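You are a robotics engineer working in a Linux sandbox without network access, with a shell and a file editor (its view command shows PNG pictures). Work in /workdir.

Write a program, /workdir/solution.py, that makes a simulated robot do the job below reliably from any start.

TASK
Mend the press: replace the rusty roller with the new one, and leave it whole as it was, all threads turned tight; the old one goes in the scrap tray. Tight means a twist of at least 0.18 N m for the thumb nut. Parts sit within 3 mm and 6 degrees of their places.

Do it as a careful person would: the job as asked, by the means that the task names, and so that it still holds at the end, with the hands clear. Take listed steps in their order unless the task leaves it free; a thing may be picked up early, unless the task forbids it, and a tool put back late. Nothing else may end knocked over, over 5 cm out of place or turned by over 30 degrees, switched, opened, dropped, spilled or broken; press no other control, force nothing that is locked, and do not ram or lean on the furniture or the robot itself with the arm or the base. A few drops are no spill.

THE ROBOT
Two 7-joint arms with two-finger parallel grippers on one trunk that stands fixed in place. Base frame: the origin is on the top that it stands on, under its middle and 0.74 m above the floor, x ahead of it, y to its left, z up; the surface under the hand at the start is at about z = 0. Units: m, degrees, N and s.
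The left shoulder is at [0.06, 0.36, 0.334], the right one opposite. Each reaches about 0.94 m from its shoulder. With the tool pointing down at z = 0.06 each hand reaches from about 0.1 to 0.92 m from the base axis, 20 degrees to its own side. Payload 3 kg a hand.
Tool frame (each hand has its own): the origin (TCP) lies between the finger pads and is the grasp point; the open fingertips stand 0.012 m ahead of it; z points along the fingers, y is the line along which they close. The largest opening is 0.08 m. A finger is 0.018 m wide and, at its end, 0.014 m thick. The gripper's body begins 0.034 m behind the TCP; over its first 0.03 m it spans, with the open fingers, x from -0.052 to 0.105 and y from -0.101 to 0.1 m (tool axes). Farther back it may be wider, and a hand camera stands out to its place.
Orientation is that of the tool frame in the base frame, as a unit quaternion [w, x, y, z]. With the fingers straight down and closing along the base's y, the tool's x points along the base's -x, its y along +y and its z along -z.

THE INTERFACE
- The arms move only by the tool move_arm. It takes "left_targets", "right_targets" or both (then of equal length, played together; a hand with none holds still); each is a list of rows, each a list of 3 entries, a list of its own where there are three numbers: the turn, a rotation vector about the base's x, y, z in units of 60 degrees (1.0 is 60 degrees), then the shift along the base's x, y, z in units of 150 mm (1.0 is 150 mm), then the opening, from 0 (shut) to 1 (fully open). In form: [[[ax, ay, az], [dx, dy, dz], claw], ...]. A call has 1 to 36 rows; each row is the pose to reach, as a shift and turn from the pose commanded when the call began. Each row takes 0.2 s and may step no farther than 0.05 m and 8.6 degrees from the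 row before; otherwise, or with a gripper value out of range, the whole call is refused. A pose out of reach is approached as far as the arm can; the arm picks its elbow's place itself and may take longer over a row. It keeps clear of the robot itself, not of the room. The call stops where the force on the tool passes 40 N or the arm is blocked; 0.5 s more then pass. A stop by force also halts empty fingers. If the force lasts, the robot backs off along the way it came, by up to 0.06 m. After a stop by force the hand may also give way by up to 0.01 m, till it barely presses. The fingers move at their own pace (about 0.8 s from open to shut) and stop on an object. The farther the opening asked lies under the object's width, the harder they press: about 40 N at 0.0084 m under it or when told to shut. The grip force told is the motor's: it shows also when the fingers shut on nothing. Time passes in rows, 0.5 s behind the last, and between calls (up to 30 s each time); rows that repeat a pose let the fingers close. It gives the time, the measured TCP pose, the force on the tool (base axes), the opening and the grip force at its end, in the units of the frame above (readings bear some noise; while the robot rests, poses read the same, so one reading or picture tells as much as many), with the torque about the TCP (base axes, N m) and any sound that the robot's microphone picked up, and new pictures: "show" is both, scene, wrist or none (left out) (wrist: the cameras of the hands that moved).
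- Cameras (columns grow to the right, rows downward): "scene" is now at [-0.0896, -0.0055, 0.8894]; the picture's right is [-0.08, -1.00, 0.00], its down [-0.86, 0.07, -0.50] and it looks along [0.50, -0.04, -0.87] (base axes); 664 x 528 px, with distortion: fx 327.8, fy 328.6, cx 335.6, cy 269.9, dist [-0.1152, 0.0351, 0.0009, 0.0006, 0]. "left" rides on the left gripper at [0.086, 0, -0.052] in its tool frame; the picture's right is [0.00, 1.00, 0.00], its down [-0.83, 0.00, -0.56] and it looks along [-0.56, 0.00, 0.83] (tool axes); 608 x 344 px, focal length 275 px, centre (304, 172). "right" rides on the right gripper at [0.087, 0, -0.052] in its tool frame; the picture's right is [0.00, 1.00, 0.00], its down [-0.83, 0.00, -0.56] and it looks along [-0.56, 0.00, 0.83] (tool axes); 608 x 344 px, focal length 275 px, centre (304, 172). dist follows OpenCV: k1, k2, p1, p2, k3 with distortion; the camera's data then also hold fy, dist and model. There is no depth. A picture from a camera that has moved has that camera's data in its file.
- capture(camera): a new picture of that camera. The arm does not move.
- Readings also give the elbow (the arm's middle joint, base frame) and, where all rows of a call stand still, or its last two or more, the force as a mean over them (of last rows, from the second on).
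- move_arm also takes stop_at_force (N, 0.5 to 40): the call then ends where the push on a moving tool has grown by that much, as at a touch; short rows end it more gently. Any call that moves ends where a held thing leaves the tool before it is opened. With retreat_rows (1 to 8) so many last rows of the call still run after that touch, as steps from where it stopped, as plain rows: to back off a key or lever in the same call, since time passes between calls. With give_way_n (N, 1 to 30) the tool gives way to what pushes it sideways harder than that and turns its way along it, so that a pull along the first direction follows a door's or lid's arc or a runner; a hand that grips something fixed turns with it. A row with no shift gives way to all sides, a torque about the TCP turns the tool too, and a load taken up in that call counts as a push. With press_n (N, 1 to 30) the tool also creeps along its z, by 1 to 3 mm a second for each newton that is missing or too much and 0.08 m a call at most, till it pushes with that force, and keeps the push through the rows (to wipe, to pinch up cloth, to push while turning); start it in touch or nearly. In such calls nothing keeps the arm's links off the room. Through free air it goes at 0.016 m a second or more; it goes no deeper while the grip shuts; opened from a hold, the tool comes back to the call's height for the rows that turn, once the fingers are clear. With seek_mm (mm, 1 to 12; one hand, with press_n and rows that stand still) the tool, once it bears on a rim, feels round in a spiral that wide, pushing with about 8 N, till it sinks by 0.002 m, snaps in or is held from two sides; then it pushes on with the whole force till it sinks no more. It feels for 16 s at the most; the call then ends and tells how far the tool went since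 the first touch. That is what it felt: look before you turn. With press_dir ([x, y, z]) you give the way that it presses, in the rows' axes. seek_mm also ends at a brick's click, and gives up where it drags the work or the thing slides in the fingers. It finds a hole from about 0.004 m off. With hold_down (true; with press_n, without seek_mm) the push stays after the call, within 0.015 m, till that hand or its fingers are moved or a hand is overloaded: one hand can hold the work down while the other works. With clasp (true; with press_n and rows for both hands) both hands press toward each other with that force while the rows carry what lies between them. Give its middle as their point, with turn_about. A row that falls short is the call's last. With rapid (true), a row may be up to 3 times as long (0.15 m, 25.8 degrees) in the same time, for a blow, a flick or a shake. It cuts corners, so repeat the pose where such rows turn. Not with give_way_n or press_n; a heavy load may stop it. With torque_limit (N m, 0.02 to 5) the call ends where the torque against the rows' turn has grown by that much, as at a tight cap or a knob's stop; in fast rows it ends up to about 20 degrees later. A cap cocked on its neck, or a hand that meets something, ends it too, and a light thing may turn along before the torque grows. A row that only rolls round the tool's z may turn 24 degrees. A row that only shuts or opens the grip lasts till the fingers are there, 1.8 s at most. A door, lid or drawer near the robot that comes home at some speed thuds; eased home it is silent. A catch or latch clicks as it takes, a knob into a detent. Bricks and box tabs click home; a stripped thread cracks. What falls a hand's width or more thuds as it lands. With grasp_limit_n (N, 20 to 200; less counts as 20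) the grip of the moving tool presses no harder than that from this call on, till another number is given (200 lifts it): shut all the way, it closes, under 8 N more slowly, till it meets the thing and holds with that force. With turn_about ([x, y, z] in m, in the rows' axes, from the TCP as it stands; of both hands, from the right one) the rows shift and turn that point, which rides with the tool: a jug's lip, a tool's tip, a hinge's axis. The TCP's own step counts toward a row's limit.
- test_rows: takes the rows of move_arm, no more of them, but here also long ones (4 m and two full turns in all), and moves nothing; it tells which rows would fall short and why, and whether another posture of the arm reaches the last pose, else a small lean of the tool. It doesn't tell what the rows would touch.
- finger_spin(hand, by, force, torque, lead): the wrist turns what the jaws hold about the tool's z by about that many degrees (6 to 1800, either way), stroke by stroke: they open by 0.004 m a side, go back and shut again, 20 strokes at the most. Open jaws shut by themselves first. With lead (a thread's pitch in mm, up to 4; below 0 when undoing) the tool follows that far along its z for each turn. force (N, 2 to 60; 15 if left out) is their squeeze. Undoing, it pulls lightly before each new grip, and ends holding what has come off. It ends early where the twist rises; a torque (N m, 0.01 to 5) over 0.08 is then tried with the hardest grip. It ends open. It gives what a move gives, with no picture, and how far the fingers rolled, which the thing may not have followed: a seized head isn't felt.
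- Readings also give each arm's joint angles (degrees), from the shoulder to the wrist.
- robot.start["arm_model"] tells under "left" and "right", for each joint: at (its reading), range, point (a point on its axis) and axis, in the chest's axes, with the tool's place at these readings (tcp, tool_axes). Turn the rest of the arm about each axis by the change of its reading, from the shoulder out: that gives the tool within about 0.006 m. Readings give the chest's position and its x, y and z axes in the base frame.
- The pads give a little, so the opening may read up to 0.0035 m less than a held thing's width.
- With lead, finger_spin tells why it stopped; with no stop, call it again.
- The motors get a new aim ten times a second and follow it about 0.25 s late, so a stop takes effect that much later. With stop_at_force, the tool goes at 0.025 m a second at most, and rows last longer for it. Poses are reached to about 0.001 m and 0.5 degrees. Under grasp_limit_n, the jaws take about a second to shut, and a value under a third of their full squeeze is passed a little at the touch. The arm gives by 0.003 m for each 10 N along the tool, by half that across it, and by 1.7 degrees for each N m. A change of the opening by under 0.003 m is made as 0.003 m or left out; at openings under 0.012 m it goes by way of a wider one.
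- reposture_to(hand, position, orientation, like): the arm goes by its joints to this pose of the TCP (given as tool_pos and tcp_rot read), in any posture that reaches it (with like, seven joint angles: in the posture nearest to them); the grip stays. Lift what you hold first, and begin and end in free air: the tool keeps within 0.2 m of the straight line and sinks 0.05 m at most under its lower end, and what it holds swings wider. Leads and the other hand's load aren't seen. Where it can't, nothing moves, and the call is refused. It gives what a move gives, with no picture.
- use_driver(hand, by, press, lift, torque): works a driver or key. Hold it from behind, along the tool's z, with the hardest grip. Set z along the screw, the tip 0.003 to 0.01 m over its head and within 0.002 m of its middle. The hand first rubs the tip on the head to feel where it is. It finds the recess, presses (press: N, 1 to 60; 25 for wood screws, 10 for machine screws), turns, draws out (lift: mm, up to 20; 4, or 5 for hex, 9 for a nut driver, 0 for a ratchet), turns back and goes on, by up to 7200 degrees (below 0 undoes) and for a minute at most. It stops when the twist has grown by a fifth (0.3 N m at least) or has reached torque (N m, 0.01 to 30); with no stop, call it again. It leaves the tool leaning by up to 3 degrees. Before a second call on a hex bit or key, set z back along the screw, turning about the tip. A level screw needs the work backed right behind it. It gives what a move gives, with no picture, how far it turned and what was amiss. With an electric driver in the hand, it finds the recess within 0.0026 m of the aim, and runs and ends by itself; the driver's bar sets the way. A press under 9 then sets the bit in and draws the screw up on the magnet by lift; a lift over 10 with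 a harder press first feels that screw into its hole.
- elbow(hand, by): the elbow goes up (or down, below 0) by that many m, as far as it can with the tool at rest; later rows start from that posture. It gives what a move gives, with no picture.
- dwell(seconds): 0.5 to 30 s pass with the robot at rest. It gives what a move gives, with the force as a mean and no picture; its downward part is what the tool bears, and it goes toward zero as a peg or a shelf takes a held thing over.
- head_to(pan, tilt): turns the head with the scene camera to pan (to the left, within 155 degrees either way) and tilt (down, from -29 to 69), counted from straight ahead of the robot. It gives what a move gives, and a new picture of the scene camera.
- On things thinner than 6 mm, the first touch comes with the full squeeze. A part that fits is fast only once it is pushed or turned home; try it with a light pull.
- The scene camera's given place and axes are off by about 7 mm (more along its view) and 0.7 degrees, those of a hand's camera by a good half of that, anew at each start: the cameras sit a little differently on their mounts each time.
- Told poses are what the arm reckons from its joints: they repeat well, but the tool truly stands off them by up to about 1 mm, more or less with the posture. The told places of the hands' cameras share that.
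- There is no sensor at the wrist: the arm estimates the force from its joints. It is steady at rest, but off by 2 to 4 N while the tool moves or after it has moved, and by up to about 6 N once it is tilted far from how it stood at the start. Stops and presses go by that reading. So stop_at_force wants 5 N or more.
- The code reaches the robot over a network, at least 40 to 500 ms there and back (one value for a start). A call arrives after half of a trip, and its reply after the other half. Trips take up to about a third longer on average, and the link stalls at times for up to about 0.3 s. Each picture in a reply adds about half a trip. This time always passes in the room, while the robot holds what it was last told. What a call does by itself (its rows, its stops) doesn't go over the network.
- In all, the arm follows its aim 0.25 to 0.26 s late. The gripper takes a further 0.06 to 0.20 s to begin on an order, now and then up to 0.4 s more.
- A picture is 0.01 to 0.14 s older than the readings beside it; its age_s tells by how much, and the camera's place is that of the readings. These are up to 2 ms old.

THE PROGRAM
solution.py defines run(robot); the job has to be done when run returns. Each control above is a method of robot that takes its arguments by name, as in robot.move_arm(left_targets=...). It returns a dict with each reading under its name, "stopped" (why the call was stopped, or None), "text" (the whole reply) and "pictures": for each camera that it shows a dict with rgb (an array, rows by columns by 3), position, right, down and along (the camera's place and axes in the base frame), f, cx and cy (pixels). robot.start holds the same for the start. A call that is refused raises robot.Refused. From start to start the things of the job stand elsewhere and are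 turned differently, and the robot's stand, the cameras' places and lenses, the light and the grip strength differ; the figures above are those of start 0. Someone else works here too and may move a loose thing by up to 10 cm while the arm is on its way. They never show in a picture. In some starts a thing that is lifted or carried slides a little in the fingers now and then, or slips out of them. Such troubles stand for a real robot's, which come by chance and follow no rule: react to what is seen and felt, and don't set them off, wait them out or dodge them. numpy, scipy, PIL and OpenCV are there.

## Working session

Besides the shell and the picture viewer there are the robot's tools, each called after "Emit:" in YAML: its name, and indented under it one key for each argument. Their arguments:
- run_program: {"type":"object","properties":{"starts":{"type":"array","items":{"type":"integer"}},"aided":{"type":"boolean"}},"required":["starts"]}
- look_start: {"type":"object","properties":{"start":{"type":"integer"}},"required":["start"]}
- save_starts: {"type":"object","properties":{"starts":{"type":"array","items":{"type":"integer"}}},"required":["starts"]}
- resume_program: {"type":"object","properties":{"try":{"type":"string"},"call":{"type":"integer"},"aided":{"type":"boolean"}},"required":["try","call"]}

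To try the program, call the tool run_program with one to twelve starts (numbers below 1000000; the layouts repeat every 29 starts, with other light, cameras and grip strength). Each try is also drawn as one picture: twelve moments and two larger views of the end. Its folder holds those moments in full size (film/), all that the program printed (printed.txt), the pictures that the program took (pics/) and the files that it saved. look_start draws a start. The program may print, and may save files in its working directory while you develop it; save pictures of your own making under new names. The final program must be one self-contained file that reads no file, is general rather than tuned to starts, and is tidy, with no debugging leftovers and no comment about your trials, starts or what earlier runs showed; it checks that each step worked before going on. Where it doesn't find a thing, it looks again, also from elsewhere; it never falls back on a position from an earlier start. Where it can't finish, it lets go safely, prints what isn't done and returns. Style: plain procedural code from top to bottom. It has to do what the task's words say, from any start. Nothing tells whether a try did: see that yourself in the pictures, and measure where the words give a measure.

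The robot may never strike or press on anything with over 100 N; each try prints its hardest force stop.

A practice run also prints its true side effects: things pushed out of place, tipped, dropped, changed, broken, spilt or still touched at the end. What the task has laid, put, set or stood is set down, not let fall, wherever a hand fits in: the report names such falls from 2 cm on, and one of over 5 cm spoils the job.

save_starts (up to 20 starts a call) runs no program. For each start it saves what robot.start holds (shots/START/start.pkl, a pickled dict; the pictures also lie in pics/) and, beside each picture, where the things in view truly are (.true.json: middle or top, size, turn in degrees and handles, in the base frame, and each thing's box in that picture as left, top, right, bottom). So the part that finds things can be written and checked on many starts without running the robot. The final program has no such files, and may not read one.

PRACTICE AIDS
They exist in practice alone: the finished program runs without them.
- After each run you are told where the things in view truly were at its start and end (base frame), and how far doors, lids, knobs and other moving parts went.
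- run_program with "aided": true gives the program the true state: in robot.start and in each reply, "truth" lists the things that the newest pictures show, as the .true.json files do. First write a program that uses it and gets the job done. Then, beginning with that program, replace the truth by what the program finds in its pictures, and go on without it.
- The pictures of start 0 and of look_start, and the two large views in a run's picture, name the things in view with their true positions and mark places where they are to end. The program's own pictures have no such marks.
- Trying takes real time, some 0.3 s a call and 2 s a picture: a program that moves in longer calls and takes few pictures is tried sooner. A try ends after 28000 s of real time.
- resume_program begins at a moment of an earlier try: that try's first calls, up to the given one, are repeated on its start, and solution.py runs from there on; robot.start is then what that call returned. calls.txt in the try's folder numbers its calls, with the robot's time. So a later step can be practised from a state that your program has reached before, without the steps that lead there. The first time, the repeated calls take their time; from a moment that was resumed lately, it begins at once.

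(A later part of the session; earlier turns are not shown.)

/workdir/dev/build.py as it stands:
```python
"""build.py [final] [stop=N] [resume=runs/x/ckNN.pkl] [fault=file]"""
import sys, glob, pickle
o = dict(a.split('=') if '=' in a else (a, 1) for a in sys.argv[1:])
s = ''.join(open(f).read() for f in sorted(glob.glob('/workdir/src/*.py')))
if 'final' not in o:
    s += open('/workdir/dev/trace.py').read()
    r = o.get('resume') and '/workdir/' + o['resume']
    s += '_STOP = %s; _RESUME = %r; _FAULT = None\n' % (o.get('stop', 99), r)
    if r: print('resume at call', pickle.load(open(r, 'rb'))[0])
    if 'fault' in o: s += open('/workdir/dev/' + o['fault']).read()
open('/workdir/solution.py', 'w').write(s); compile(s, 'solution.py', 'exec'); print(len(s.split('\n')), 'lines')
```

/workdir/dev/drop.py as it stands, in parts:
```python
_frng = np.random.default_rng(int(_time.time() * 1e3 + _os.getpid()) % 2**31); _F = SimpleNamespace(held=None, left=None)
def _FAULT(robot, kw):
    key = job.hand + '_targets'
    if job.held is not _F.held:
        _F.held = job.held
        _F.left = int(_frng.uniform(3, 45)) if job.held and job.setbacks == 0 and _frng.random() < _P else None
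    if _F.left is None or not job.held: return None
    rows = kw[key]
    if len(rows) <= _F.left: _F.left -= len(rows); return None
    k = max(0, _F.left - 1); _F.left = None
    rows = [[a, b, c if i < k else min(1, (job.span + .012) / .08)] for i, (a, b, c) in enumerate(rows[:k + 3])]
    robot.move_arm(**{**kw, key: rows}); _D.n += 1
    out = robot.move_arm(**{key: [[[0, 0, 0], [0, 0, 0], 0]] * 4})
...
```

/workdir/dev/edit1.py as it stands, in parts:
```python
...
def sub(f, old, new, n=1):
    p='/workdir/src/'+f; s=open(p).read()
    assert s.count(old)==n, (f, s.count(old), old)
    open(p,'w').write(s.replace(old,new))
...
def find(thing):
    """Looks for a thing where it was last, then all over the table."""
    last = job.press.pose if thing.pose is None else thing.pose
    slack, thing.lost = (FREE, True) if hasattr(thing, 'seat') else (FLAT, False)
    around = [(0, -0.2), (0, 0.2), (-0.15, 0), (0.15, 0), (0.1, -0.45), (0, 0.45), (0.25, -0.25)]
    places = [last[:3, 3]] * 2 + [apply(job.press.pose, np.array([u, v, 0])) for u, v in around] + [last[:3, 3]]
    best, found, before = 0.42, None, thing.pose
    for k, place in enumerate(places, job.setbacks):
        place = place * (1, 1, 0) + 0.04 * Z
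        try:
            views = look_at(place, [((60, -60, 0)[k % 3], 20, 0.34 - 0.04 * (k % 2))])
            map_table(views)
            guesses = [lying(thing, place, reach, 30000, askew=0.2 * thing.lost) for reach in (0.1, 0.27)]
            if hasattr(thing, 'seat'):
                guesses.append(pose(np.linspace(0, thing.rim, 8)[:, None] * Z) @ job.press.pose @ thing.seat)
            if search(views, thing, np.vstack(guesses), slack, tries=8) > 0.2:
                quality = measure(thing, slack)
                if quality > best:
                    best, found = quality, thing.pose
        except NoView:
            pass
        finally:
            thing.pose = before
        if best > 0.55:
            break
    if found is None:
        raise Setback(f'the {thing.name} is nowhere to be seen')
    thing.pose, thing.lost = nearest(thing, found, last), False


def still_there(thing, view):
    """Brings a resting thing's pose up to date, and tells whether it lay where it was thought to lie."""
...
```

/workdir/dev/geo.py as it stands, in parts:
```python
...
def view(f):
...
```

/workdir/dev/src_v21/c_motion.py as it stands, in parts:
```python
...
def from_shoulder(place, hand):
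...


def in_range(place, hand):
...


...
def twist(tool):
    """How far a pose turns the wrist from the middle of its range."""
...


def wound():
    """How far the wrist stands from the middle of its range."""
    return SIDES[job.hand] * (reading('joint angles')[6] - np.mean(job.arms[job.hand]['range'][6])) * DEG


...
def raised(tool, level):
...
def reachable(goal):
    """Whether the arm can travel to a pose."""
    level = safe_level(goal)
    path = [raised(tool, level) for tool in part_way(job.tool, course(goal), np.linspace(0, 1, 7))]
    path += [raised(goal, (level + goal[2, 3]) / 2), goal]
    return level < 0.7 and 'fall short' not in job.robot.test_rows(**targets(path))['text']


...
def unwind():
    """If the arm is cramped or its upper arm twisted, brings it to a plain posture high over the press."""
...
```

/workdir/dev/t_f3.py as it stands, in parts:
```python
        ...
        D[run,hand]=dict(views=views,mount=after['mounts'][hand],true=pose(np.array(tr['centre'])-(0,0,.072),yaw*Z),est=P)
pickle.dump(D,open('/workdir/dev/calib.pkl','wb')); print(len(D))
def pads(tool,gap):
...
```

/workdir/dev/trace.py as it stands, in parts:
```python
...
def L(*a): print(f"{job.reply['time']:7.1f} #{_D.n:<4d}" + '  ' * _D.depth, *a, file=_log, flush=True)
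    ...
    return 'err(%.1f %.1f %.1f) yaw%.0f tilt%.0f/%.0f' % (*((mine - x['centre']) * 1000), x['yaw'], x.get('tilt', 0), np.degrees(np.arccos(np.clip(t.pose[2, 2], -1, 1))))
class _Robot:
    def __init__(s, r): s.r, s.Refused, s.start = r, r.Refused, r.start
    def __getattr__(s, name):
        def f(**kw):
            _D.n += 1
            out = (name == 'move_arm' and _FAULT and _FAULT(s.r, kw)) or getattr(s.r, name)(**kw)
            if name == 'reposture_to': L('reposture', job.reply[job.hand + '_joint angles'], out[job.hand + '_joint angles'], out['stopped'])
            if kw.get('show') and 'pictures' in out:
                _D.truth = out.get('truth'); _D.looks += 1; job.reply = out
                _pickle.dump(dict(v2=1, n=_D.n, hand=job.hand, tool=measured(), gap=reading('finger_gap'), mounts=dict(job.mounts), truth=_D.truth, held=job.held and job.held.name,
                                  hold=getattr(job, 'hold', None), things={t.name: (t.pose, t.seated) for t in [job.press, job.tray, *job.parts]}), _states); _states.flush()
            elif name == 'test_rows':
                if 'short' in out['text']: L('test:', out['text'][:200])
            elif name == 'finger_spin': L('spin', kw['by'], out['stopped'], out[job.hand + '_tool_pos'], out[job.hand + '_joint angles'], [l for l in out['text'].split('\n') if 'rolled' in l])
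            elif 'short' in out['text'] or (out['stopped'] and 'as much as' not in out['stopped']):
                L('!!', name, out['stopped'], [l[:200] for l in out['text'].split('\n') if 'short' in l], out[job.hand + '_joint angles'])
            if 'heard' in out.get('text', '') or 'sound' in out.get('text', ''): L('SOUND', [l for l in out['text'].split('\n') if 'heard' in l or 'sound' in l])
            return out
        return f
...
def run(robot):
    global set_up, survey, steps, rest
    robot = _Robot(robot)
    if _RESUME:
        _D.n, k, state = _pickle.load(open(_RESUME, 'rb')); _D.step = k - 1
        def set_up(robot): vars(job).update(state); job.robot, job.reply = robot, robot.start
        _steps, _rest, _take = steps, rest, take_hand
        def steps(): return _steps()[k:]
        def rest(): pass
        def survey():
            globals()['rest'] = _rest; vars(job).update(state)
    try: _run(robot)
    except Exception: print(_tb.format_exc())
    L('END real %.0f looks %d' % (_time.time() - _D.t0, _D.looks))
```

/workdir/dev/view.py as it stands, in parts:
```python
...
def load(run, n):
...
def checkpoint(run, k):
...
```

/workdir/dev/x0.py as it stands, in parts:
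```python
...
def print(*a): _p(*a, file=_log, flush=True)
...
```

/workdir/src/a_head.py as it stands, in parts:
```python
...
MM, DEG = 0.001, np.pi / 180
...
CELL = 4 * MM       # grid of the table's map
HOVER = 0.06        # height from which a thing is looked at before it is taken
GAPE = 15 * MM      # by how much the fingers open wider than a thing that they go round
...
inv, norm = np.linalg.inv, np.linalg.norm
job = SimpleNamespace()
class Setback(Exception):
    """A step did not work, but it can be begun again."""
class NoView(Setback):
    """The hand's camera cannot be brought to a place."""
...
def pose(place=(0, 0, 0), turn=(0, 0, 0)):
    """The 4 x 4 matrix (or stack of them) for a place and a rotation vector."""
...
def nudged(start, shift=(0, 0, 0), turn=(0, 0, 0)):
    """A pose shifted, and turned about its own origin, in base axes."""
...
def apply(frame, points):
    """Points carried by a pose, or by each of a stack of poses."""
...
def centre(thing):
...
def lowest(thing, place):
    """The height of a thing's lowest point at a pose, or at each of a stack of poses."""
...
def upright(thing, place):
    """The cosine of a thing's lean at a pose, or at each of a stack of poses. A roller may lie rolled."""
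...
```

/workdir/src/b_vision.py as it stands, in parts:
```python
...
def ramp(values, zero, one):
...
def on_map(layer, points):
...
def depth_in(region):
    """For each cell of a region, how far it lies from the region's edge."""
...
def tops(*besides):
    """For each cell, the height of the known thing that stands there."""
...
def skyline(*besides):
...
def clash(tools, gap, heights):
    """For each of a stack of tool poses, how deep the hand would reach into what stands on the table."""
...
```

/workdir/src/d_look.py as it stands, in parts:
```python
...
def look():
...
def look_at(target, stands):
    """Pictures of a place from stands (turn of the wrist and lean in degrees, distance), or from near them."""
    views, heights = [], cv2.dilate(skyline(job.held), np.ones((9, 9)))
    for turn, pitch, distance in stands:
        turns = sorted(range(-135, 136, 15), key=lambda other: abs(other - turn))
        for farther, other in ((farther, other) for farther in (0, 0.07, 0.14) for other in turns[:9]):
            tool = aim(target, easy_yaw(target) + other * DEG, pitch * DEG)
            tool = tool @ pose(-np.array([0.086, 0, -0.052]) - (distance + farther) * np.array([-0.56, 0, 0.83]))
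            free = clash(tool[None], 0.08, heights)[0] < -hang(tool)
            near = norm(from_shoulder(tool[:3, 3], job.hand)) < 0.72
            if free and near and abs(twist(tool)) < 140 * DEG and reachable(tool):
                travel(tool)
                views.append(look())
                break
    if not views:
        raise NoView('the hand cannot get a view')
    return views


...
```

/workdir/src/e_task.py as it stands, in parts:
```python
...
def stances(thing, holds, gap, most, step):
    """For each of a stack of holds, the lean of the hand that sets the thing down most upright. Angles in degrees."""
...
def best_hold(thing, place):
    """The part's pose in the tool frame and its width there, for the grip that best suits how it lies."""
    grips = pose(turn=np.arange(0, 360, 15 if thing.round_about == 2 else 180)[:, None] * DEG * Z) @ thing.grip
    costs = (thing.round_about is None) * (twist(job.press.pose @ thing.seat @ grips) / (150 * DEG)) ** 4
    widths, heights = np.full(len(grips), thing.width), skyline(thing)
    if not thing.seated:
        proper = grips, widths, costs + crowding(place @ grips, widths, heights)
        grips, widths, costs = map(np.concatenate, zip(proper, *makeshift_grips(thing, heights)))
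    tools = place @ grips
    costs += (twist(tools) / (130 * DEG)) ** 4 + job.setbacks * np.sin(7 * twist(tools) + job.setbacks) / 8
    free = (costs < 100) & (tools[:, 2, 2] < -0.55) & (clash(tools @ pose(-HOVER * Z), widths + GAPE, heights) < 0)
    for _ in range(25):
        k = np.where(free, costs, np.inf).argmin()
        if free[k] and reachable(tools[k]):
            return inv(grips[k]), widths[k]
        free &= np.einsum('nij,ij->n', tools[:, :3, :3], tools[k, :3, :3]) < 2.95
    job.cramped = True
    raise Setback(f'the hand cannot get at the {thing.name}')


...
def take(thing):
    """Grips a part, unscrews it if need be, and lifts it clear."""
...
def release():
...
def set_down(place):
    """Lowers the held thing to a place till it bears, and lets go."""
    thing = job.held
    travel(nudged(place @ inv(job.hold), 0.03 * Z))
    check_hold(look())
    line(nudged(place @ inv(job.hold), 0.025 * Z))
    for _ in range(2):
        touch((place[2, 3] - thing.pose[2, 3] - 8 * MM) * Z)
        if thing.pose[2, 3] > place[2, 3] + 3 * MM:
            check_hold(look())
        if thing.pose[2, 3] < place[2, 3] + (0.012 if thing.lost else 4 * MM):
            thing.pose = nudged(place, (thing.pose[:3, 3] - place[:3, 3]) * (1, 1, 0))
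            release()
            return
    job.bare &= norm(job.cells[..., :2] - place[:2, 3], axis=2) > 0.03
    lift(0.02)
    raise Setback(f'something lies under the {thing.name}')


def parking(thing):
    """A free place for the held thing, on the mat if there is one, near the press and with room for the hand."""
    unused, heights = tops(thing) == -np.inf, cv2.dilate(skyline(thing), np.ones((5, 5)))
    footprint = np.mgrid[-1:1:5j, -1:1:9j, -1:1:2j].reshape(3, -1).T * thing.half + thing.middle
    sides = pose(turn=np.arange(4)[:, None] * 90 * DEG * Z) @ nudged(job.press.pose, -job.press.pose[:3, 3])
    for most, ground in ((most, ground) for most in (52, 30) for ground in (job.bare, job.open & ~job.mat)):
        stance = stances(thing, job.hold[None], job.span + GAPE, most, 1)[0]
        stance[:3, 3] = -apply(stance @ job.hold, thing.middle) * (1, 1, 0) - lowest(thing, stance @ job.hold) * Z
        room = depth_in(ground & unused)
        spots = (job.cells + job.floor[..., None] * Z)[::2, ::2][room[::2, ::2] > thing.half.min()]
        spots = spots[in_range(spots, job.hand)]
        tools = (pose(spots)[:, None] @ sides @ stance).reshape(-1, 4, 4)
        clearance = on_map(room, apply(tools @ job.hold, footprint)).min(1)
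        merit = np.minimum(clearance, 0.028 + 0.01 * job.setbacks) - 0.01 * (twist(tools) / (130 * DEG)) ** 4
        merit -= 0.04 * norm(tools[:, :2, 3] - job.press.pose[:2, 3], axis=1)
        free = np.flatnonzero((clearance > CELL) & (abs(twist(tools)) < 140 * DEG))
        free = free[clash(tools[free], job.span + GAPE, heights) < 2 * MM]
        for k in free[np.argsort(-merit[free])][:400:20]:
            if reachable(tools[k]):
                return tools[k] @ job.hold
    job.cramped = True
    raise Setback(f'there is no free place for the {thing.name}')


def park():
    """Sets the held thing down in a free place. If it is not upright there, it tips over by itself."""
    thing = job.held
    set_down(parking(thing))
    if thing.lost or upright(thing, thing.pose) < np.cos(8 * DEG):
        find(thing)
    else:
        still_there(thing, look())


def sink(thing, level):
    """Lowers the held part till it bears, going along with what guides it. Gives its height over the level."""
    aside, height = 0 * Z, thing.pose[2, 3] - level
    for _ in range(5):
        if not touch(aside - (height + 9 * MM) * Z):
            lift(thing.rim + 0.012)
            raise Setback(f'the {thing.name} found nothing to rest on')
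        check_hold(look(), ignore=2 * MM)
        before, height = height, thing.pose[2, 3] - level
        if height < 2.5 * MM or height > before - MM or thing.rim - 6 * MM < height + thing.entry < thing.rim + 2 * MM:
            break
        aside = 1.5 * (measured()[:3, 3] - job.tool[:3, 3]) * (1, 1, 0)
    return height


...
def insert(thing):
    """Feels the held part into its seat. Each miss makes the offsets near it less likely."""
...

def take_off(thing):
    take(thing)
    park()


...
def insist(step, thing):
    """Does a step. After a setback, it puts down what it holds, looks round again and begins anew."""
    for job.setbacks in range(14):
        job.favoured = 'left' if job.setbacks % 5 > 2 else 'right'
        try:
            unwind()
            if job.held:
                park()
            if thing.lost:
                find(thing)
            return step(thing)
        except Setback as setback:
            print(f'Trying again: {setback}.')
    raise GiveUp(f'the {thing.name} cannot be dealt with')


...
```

View /workdir/v/m.png

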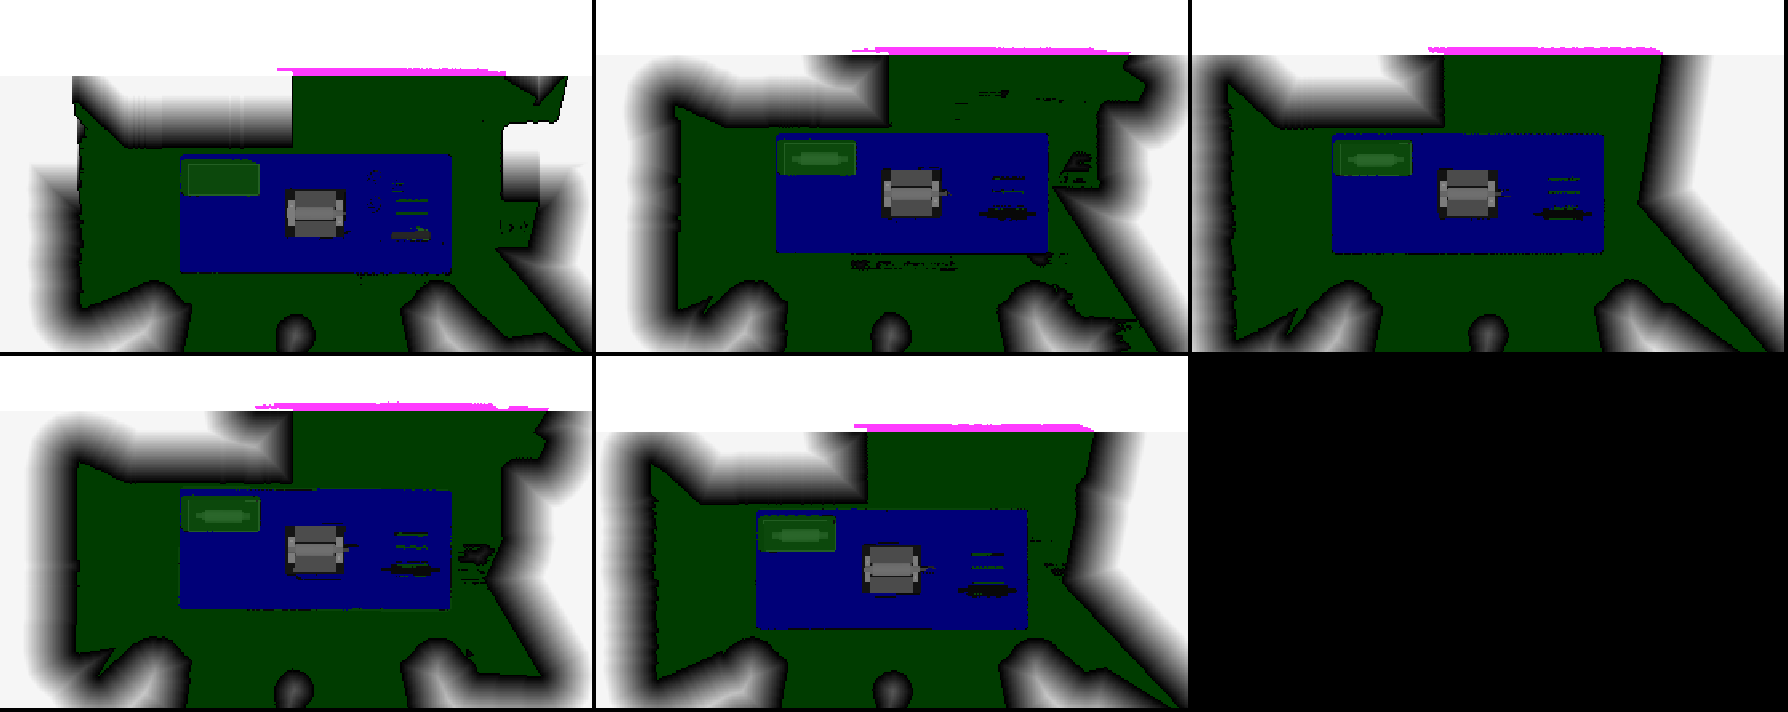

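```bash
cd /workdir && cat > /tmp/e.py <<'EOF'
import sys; sys.path.insert(0,'/workdir/dev')
from edit1 import *
sub(C,'''def wound():''','''def strain(tools):
    """A cost for tool poses that twist the wrist, or bring it near the robot's trunk or shoulders."""
    wrists = tools[:, :3, 3] - 0.2 * tools[:, :3, 2]
    near = ramp(wrists[:, 0], 0.19, 0.05) + ramp(norm(from_shoulder(wrists, job.hand), axis=1), 0.31, 0.2)
    return (twist(tools) / (130 * DEG)) ** 4 + 10 * near


def wound():''')
sub(C,'''    """Whether the arm can travel to a pose."""''','''    """Whether the arm can travel to a pose, and back off from it."""''')
sub(C,"path += [raised(goal, (level + goal[2, 3]) / 2), goal]","path += [raised(goal, (level + goal[2, 3]) / 2), goal, goal @ pose(-HOVER * Z)]")
sub(D,"""    if not views:
        raise NoView(""","""    if not views:
        job.cramped = True
        raise NoView(""")
sub(D,"""        try:
            views = look_at(place, [((60""","""        try:
            unwind()
            views = look_at(place, [((60""")
sub(D,"""    if found is None:
        raise Setback""","""    if found is None:
        job.setbacks += 2
        raise Setback""")
sub(E,"costs += (twist(tools) / (130 * DEG)) ** 4 + job.setbacks","costs += strain(tools) + job.setbacks")
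sub(E,"""            thing.pose = nudged(place, (thing.pose[:3, 3] - place[:3, 3]) * (1, 1, 0))
            release()
""","""            thing.pose = nudged(place, (thing.pose[:3, 3] - place[:3, 3]) * (1, 1, 0))
            thing.lost |= upright(thing, place) < np.cos(8 * DEG)
            release()
""")
sub(E,"""    job.bare &= norm(job.cells[..., :2] - place[:2, 3], axis=2) > 0.03
""","""    elsewhere = norm(job.cells[..., :2] - place[:2, 3], axis=2) > 0.03
    job.bare, job.open = job.bare & elsewhere, job.open & elsewhere
""")
s=open('/workdir/src/'+E).read()
a,b=s.index('def parking('),s.index('def sink(')
s=s[:a]+'''def parking(thing):
    """A free place for the held thing near the press: on the mat, or with wide room if it has to be turned."""
    unused, heights = tops(thing) == -np.inf, cv2.dilate(skyline(thing), np.ones((5, 5)))
    room = depth_in(job.bare & unused) + depth_in(job.open & ~job.mat & unused)
    spots = (job.cells + job.floor[..., None] * Z)[::2, ::2][room[::2, ::2] > thing.half.min()]
    spots = spots[in_range(spots, job.hand)]
    footprint = np.mgrid[-1:1:5j, -1:1:9j, -1:1:2j].reshape(3, -1).T * thing.half + thing.middle
    sides = pose(turn=np.arange(4)[:, None] * 90 * DEG * Z) @ nudged(job.press.pose, -job.press.pose[:3, 3])
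    for most in (52, 30):
        stance = stances(thing, job.hold[None], job.span + GAPE, most, 1)[0]
        stance[:3, 3] = -apply(stance @ job.hold, thing.middle) * (1, 1, 0) - lowest(thing, stance @ job.hold) * Z
        tools = (pose(spots)[:, None] @ sides @ stance).reshape(-1, 4, 4)
        tools = tools[abs(twist(tools)) < 140 * DEG]
        clearance = on_map(room, apply(tools @ job.hold, footprint)).min(1)
        plain = min(-stance[2, 2], upright(thing, stance @ job.hold)) > np.cos(20 * DEG)
        liking = 0.03 * job.mat if plain else 0.3 * np.minimum(depth_in(heights < 0.05), 0.14)
        merit = np.minimum(clearance, 0.028 + 0.01 * job.setbacks) + on_map(liking, tools[:, :3, 3])
        merit -= 0.01 * strain(tools) + 0.04 * norm(tools[:, :2, 3] - job.press.pose[:2, 3], axis=1)
        tools = tools[[k for k in np.argsort(-merit) if clearance[k] > CELL]]
        tools = np.vstack([some[clash(some, job.span + GAPE, heights) < 2 * MM] for some in np.array_split(tools, 20)])
        for tool in tools[[k ** 3 for k in range(16) if k ** 3 < len(tools)]]:
            if reachable(tool):
                return tool @ job.hold
    job.cramped = True
    raise Setback(f'there is no free place for the {thing.name}')


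def park():
    """Sets the held thing down in a free place. If it is not upright there, it tips over by itself."""
    thing = job.held
    set_down(parking(thing))
    if thing.lost:
        find(thing)
    else:
        still_there(thing, look())


'''+s[b:]
open('/workdir/src/'+E,'w').write(s)
sub(E,"""def take_off(thing):
    take(thing)
    park()
""","""def on_table(thing):
    level = upright(thing, thing.pose) > np.cos(8 * DEG)
    return level and lowest(thing, thing.pose) < on_map(job.floor, centre(thing)) + 2 * MM


def take_off(thing):
    if thing.seated or not on_table(thing):
        take(thing)
        park()
""")
sub(E,"""    for job.setbacks in range(14):
""","""    job.setbacks = 0
    while job.setbacks < 14:
""")
sub(E,"""            print(f'Trying again: {setback}.')
""","""            print(f'Trying again: {setback}.')
            job.setbacks += 1
""")
s=open('/workdir/dev/trace.py').read()
s=s.replace("""            _D.n += 1
            out = (name""","""            _D.n += 1
            if _time.time() - _D.t0 > 6500: raise _Over()
            out = (name""")
s=s.replace("class _Robot:","class _Over(BaseException): pass\nclass _Robot:")
s=s.replace("    except Exception: print(_tb.format_exc())\n    L('END","    except _Over: print('DEV TIME LIMIT')\n    except Exception: print(_tb.format_exc())\n    L('END")
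open('/workdir/dev/trace.py','w').write(s)
EOF
python3 /tmp/e.py; cat dev/t_hold2.py; cat dev/t_44.py
```

```text
import view, time, pickle
from view import *
view.reachable = lambda g: True
st = pickle.load(open('/workdir/shots/0/start.pkl','rb'))
old = pickle.load(open('/workdir/runs/018_start21/ck06.pkl','rb'))[2]
for k in ('bare','open','floor','clutter','mounts'): setattr(job,k,old[k])
job.mat=job.floor==job.floor.max()
job.reply=st; job.arms=st['arm_model']; job.hand='right'; job.setbacks=0; job.held=None; job.cramped=False
for t,o in zip(job.parts,old['parts']): t.pose,t.seated=o.pose,o.seated
job.tray.pose=old['tray'].pose; job.press.pose=old['press'].pose; vars(job.press).update(vars(press_model()),pose=job.press.pose)

for t in [job.nuts[0], job.blocks[0]]:
    p0=t.pose
    for nm,turn in (('x90',90*DEG*X),('y90',90*DEG*Y),('y51',50.7*DEG*Y),('180',180*DEG*X)):
        out=[]; t0=time.time()
        for yaw in range(0,360,60):
            P=p0@pose(turn=yaw*DEG*Z)@pose(turn=turn); P=nudged(P,(apply(p0,t.middle)-apply(P,t.middle))); P=nudged(P,(job.press.pose[2,3]-lowest(t,P))*Z); t.pose=P
            h,w=best_hold(t,P); tool=P@inv(h); job.held,job.hold,job.span=t,h,w; Q=parking(t); job.held=None
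            out.append('w%.0f t%.0f z%.0f>%.0f(%.0f)'%(w*1e3,np.degrees(np.arccos(-tool[2,2])),tool[2,3]*1e3-9,np.degrees(np.arccos(np.clip(upright(t,Q),-1,1))),np.degrees(np.arccos(np.clip(-(Q@inv(h))[2,2],-1,1)))))
        print(t.name[-5:],nm,' | '.join(out),'%.1fs'%((time.time()-t0)/6))
    t.pose=p0
from t_lost import *
c=[c for c in cases('021_start44')][0]
views,t=setup(*c); view.look_at=lambda *a: views; t.lost=True; view.reachable=lambda g: True
job.reply=pickle.load(open('/workdir/shots/0/start.pkl','rb'))
print(measure(t,FREE),tell(views,t))
for job.hand in list(SIDES)[::-1]:
  for job.setbacks in (1,2):
    h,w=best_hold(t,t.pose); tool=t.pose@inv(h); print(job.hand,fmt(tool),w,clash(tool[None],w+GAPE,skyline(t)),pinch(t,inv(h)[None])[2])
job.bare[:]=False
im=cv2.resize(mapimg(),None,fx=3,fy=3,interpolation=0)
P=apply(tool,hand_points(w+GAPE)); P=P[P[:,2]<.12]
for p in P: cv2.circle(im,(int((449-(p[1]+.9)/CELL)*3),int((299-(p[0]+.2)/CELL)*3)),1,(255,0,0),-1)
sheet([im[200:800]])
```

```bash
cd /workdir/dev && cat > t_hold3.py <<'EOF'
import view, time, pickle
from view import *
view.reachable = lambda g: True
checkpoint('023_start44',7); job.reply=pickle.load(open('/workdir/shots/0/start.pkl','rb')); job.setbacks=1
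deg=lambda c: np.degrees(np.arccos(np.clip(c,-1,1)))
for t in [job.nuts[0], job.blocks[0], job.plate, job.cover]:
    p0=t.pose
    for nm,turn in (('0',0*X),('x90',90*DEG*X),('y90',90*DEG*Y),('180',180*DEG*X)):
        out=[]; t0=time.time()
        for yaw in range(0,360,120):
            P=p0@pose(turn=yaw*DEG*Z)@pose(turn=turn); P=nudged(P,(apply(p0,t.middle)-apply(P,t.middle))); P=nudged(P,(job.press.pose[2,3]-lowest(t,P))*Z); t.pose=P
            try:
                h,w=best_hold(t,P); tool=P@inv(h); job.held,job.hold,job.span=t,h,w; Q=parking(t); job.held=None
                out.append('w%.0f t%.0f >%.0f(%.0f) @%.2f %.2f'%(w*1e3,deg(-tool[2,2]),deg(upright(t,Q)),deg(-(Q@inv(h))[2,2]),*Q[:2,3]))
            except Setback as e: out.append(str(e)); job.held=None
        print(t.name[-5:],nm,' | '.join(out),'%.1fs'%((time.time()-t0)/3))
    t.pose=p0
EOF
timeout 550 python3 t_hold3.py
```

```text
b nut 0 w27 t0 >0(0) @0.21 0.24 | w27 t0 >0(0) @0.20 0.20 | w27 t0 >0(0) @0.22 0.24 4.7s
b nut x90 w26 t27 >14(50) @0.53 -0.23 | w12 t12 >55(33) @0.50 -0.24 | w26 t12 >50(49) @0.52 -0.23 3.9s
b nut y90 w26 t19 >30(50) @0.08 0.15 | w27 t12 >52(26) @0.50 -0.15 | w26 t13 >33(49) @0.52 -0.23 4.4s
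b nut 180 w26 t24 >106(50) @0.08 0.15 | w26 t23 >107(49) @0.08 0.15 | w26 t25 >105(50) @0.08 0.15 4.4s
block 0 w21 t0 >0(0) @0.39 -0.32 | w21 t0 >0(0) @0.39 -0.32 | w21 t0 >0(0) @0.39 -0.32 4.1s
block x90 w24 t30 >10(50) @0.53 -0.23 | w24 t28 >14(48) @0.53 -0.23 | w24 t30 >10(50) @0.07 0.15 3.5s
block y90 w22 t44 >18(28) @0.50 -0.14 | w21 t8 >33(49) @0.08 0.15 | w21 t24 >16(50) @0.53 -0.23 3.8s
block 180 w21 t19 >111(50) @0.52 -0.23 | w21 t27 >102(51) @0.52 -0.23 | w21 t25 >106(49) @0.52 -0.23 4.2s
plate 0 w14 t0 >0(0) @0.20 0.08 | w37 t18 >1(17) @0.20 0.13 | w14 t0 >0(0) @0.20 0.08 2.3s
plate x90 w64 t42 >5(43) @0.04 0.15 | w64 t34 >7(50) @0.03 0.15 | w64 t4 >35(51) @0.52 -0.29 2.2s
plate y90 w38 t3 >37(52) @0.53 -0.28 | w37 t34 >5(51) @0.52 -0.23 | w27 t3 >53(36) @0.29 0.37 2.2s
plate 180 w37 t7 >121(52) @0.52 -0.28 | w64 t34 >95(52) @0.52 -0.22 | w64 t13 >116(52) @0.54 -0.27 2.1s
cover 0 w14 t0 >0(0) @0.29 0.14 | w14 t0 >0(0) @0.29 0.14 | w14 t0 >0(0) @0.29 0.14 3.5s
cover x90 w3 t36 >3(50) @0.03 0.18 | w14 t43 >1(46) @0.34 0.36 | w14 t25 >14(51) @0.33 0.36 3.5s
cover y90 w55 t36 >3(51) @0.53 -0.23 | w55 t47 >13(30) @0.30 0.37 | w55 t13 >26(51) @0.53 -0.11 3.4s
cover 180 w3 t56 >89(46) @0.51 -0.16 | w3 t39 >90(52) @0.27 0.25 | w3 t40 >89(52) @0.27 0.24 3.4s
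```

```bash
cd /workdir && cat > /tmp/e.py <<'EOF'
import sys; sys.path.insert(0,'/workdir/dev')
from edit1 import *
sub(C,'''    near = ramp(wrists[:, 0], 0.19, 0.05) + ramp(norm(from_shoulder(wrists, job.hand), axis=1), 0.31, 0.2)
    return (twist(tools) / (130 * DEG)) ** 4 + 10 * near
''','''    ahead, away = np.minimum(wrists[:, 0], tools[:, 0, 3]), norm(from_shoulder(wrists, job.hand), axis=1)
    return (twist(tools) / (130 * DEG)) ** 4 + 10 * (ramp(ahead, 0.19, 0.05) + ramp(away, 0.31, 0.2))
''')
sub(C,"or bring it near the robot's trunk or shoulders","or bring the hand near the robot's trunk or shoulders")
EOF
python3 /tmp/e.py; cd dev; timeout 550 python3 t_hold3.py; cd ..; python3 -m pyflakes --version; grep -h "left the tool" runs/02[01]*/log.txt runs/01[89]*/log.txt | cut -c1-100 | head -40
```

```text
b nut 0 w27 t0 >0(0) @0.21 0.24 | w27 t0 >0(0) @0.20 0.20 | w27 t0 >0(0) @0.22 0.24 4.8s
b nut x90 w26 t27 >14(50) @0.53 -0.23 | w12 t12 >55(33) @0.50 -0.24 | w26 t12 >50(49) @0.52 -0.23 4.2s
b nut y90 w26 t19 >30(50) @0.53 -0.23 | w27 t12 >52(26) @0.50 -0.15 | w26 t13 >33(49) @0.52 -0.23 4.3s
b nut 180 w26 t24 >106(50) @0.53 -0.23 | w26 t23 >107(49) @0.53 -0.23 | w26 t25 >105(50) @0.53 -0.23 4.2s
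block 0 w21 t0 >0(0) @0.39 -0.32 | w21 t0 >0(0) @0.39 -0.32 | w21 t0 >0(0) @0.39 -0.32 4.0s
block x90 w24 t30 >10(50) @0.53 -0.23 | w24 t28 >14(48) @0.53 -0.23 | w24 t30 >10(50) @0.53 -0.23 3.1s
block y90 w22 t44 >18(28) @0.50 -0.14 | w21 t8 >33(49) @0.53 -0.23 | w21 t24 >16(50) @0.53 -0.23 3.8s
block 180 w21 t19 >111(50) @0.52 -0.23 | w21 t27 >102(51) @0.52 -0.23 | w21 t25 >106(49) @0.52 -0.23 3.9s
plate 0 w14 t0 >0(0) @0.20 0.08 | w37 t18 >1(17) @0.20 0.13 | w14 t0 >0(0) @0.20 0.08 2.4s
plate x90 w64 t42 >5(43) @0.56 -0.23 | w64 t34 >7(50) @0.57 -0.23 | w64 t4 >35(51) @0.52 -0.29 2.4s
plate y90 w38 t3 >37(52) @0.53 -0.28 | w37 t34 >5(51) @0.52 -0.23 | w27 t3 >53(36) @0.29 0.37 2.5s
plate 180 w37 t7 >121(52) @0.52 -0.28 | w64 t34 >95(52) @0.52 -0.22 | w64 t5 >123(52) @0.35 0.36 2.2s
cover 0 w14 t0 >0(0) @0.29 0.14 | w14 t0 >0(0) @0.29 0.14 | w14 t0 >0(0) @0.29 0.14 3.8s
cover x90 w3 t36 >3(50) @0.22 0.25 | w14 t43 >1(46) @0.34 0.36 | w14 t25 >14(51) @0.33 0.36 3.4s
cover y90 w55 t36 >3(51) @0.53 -0.23 | w55 t47 >13(30) @0.30 0.37 | w55 t13 >26(51) @0.53 -0.11 3.7s
cover 180 w3 t56 >89(46) @0.51 -0.16 | w3 t39 >90(52) @0.27 0.25 | w3 t40 >89(52) @0.27 0.24 3.6s
  884.0 #288  !! move_arm stopped in row 5 (right hand): the held thing left the tool; the commanded
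 1130.7 #407  !! move_arm stopped in row 5 (right hand): the held thing left the tool; the commanded
  727.0 #184  !! move_arm stopped in row 16 (right hand): the held thing left the tool; the commande
  883.9 #260  !! move_arm stopped in row 12 (right hand): the held thing left the tool; the commande
  995.9 #330  !! move_arm stopped in row 5 (right hand): the held thing left the tool; the commanded
 1170.5 #331  !! move_arm stopped in row 7 (right hand): the held thing left the tool; the commanded
   68.5 #40   !! move_arm stopped in row 10 (right hand): the held thing left the tool; the commande
  676.4 #209  !! move_arm stopped in row 8 (right hand): the held thing left the tool; the commanded
  330.7 #94   !! move_arm stopped in row 27 (right hand): the held thing left the tool; the commande
  325.6 #93   !! move_arm stopped in row 7 (right hand): the held thing left the tool; the commanded
python3.13: No module named pyflakes
```

```bash
cd /workdir && sed -i 's/^_P = .*/_P = 0.3/' dev/drop.py && python3 dev/build.py fault=drop.py
```

```text
1621 lines
```

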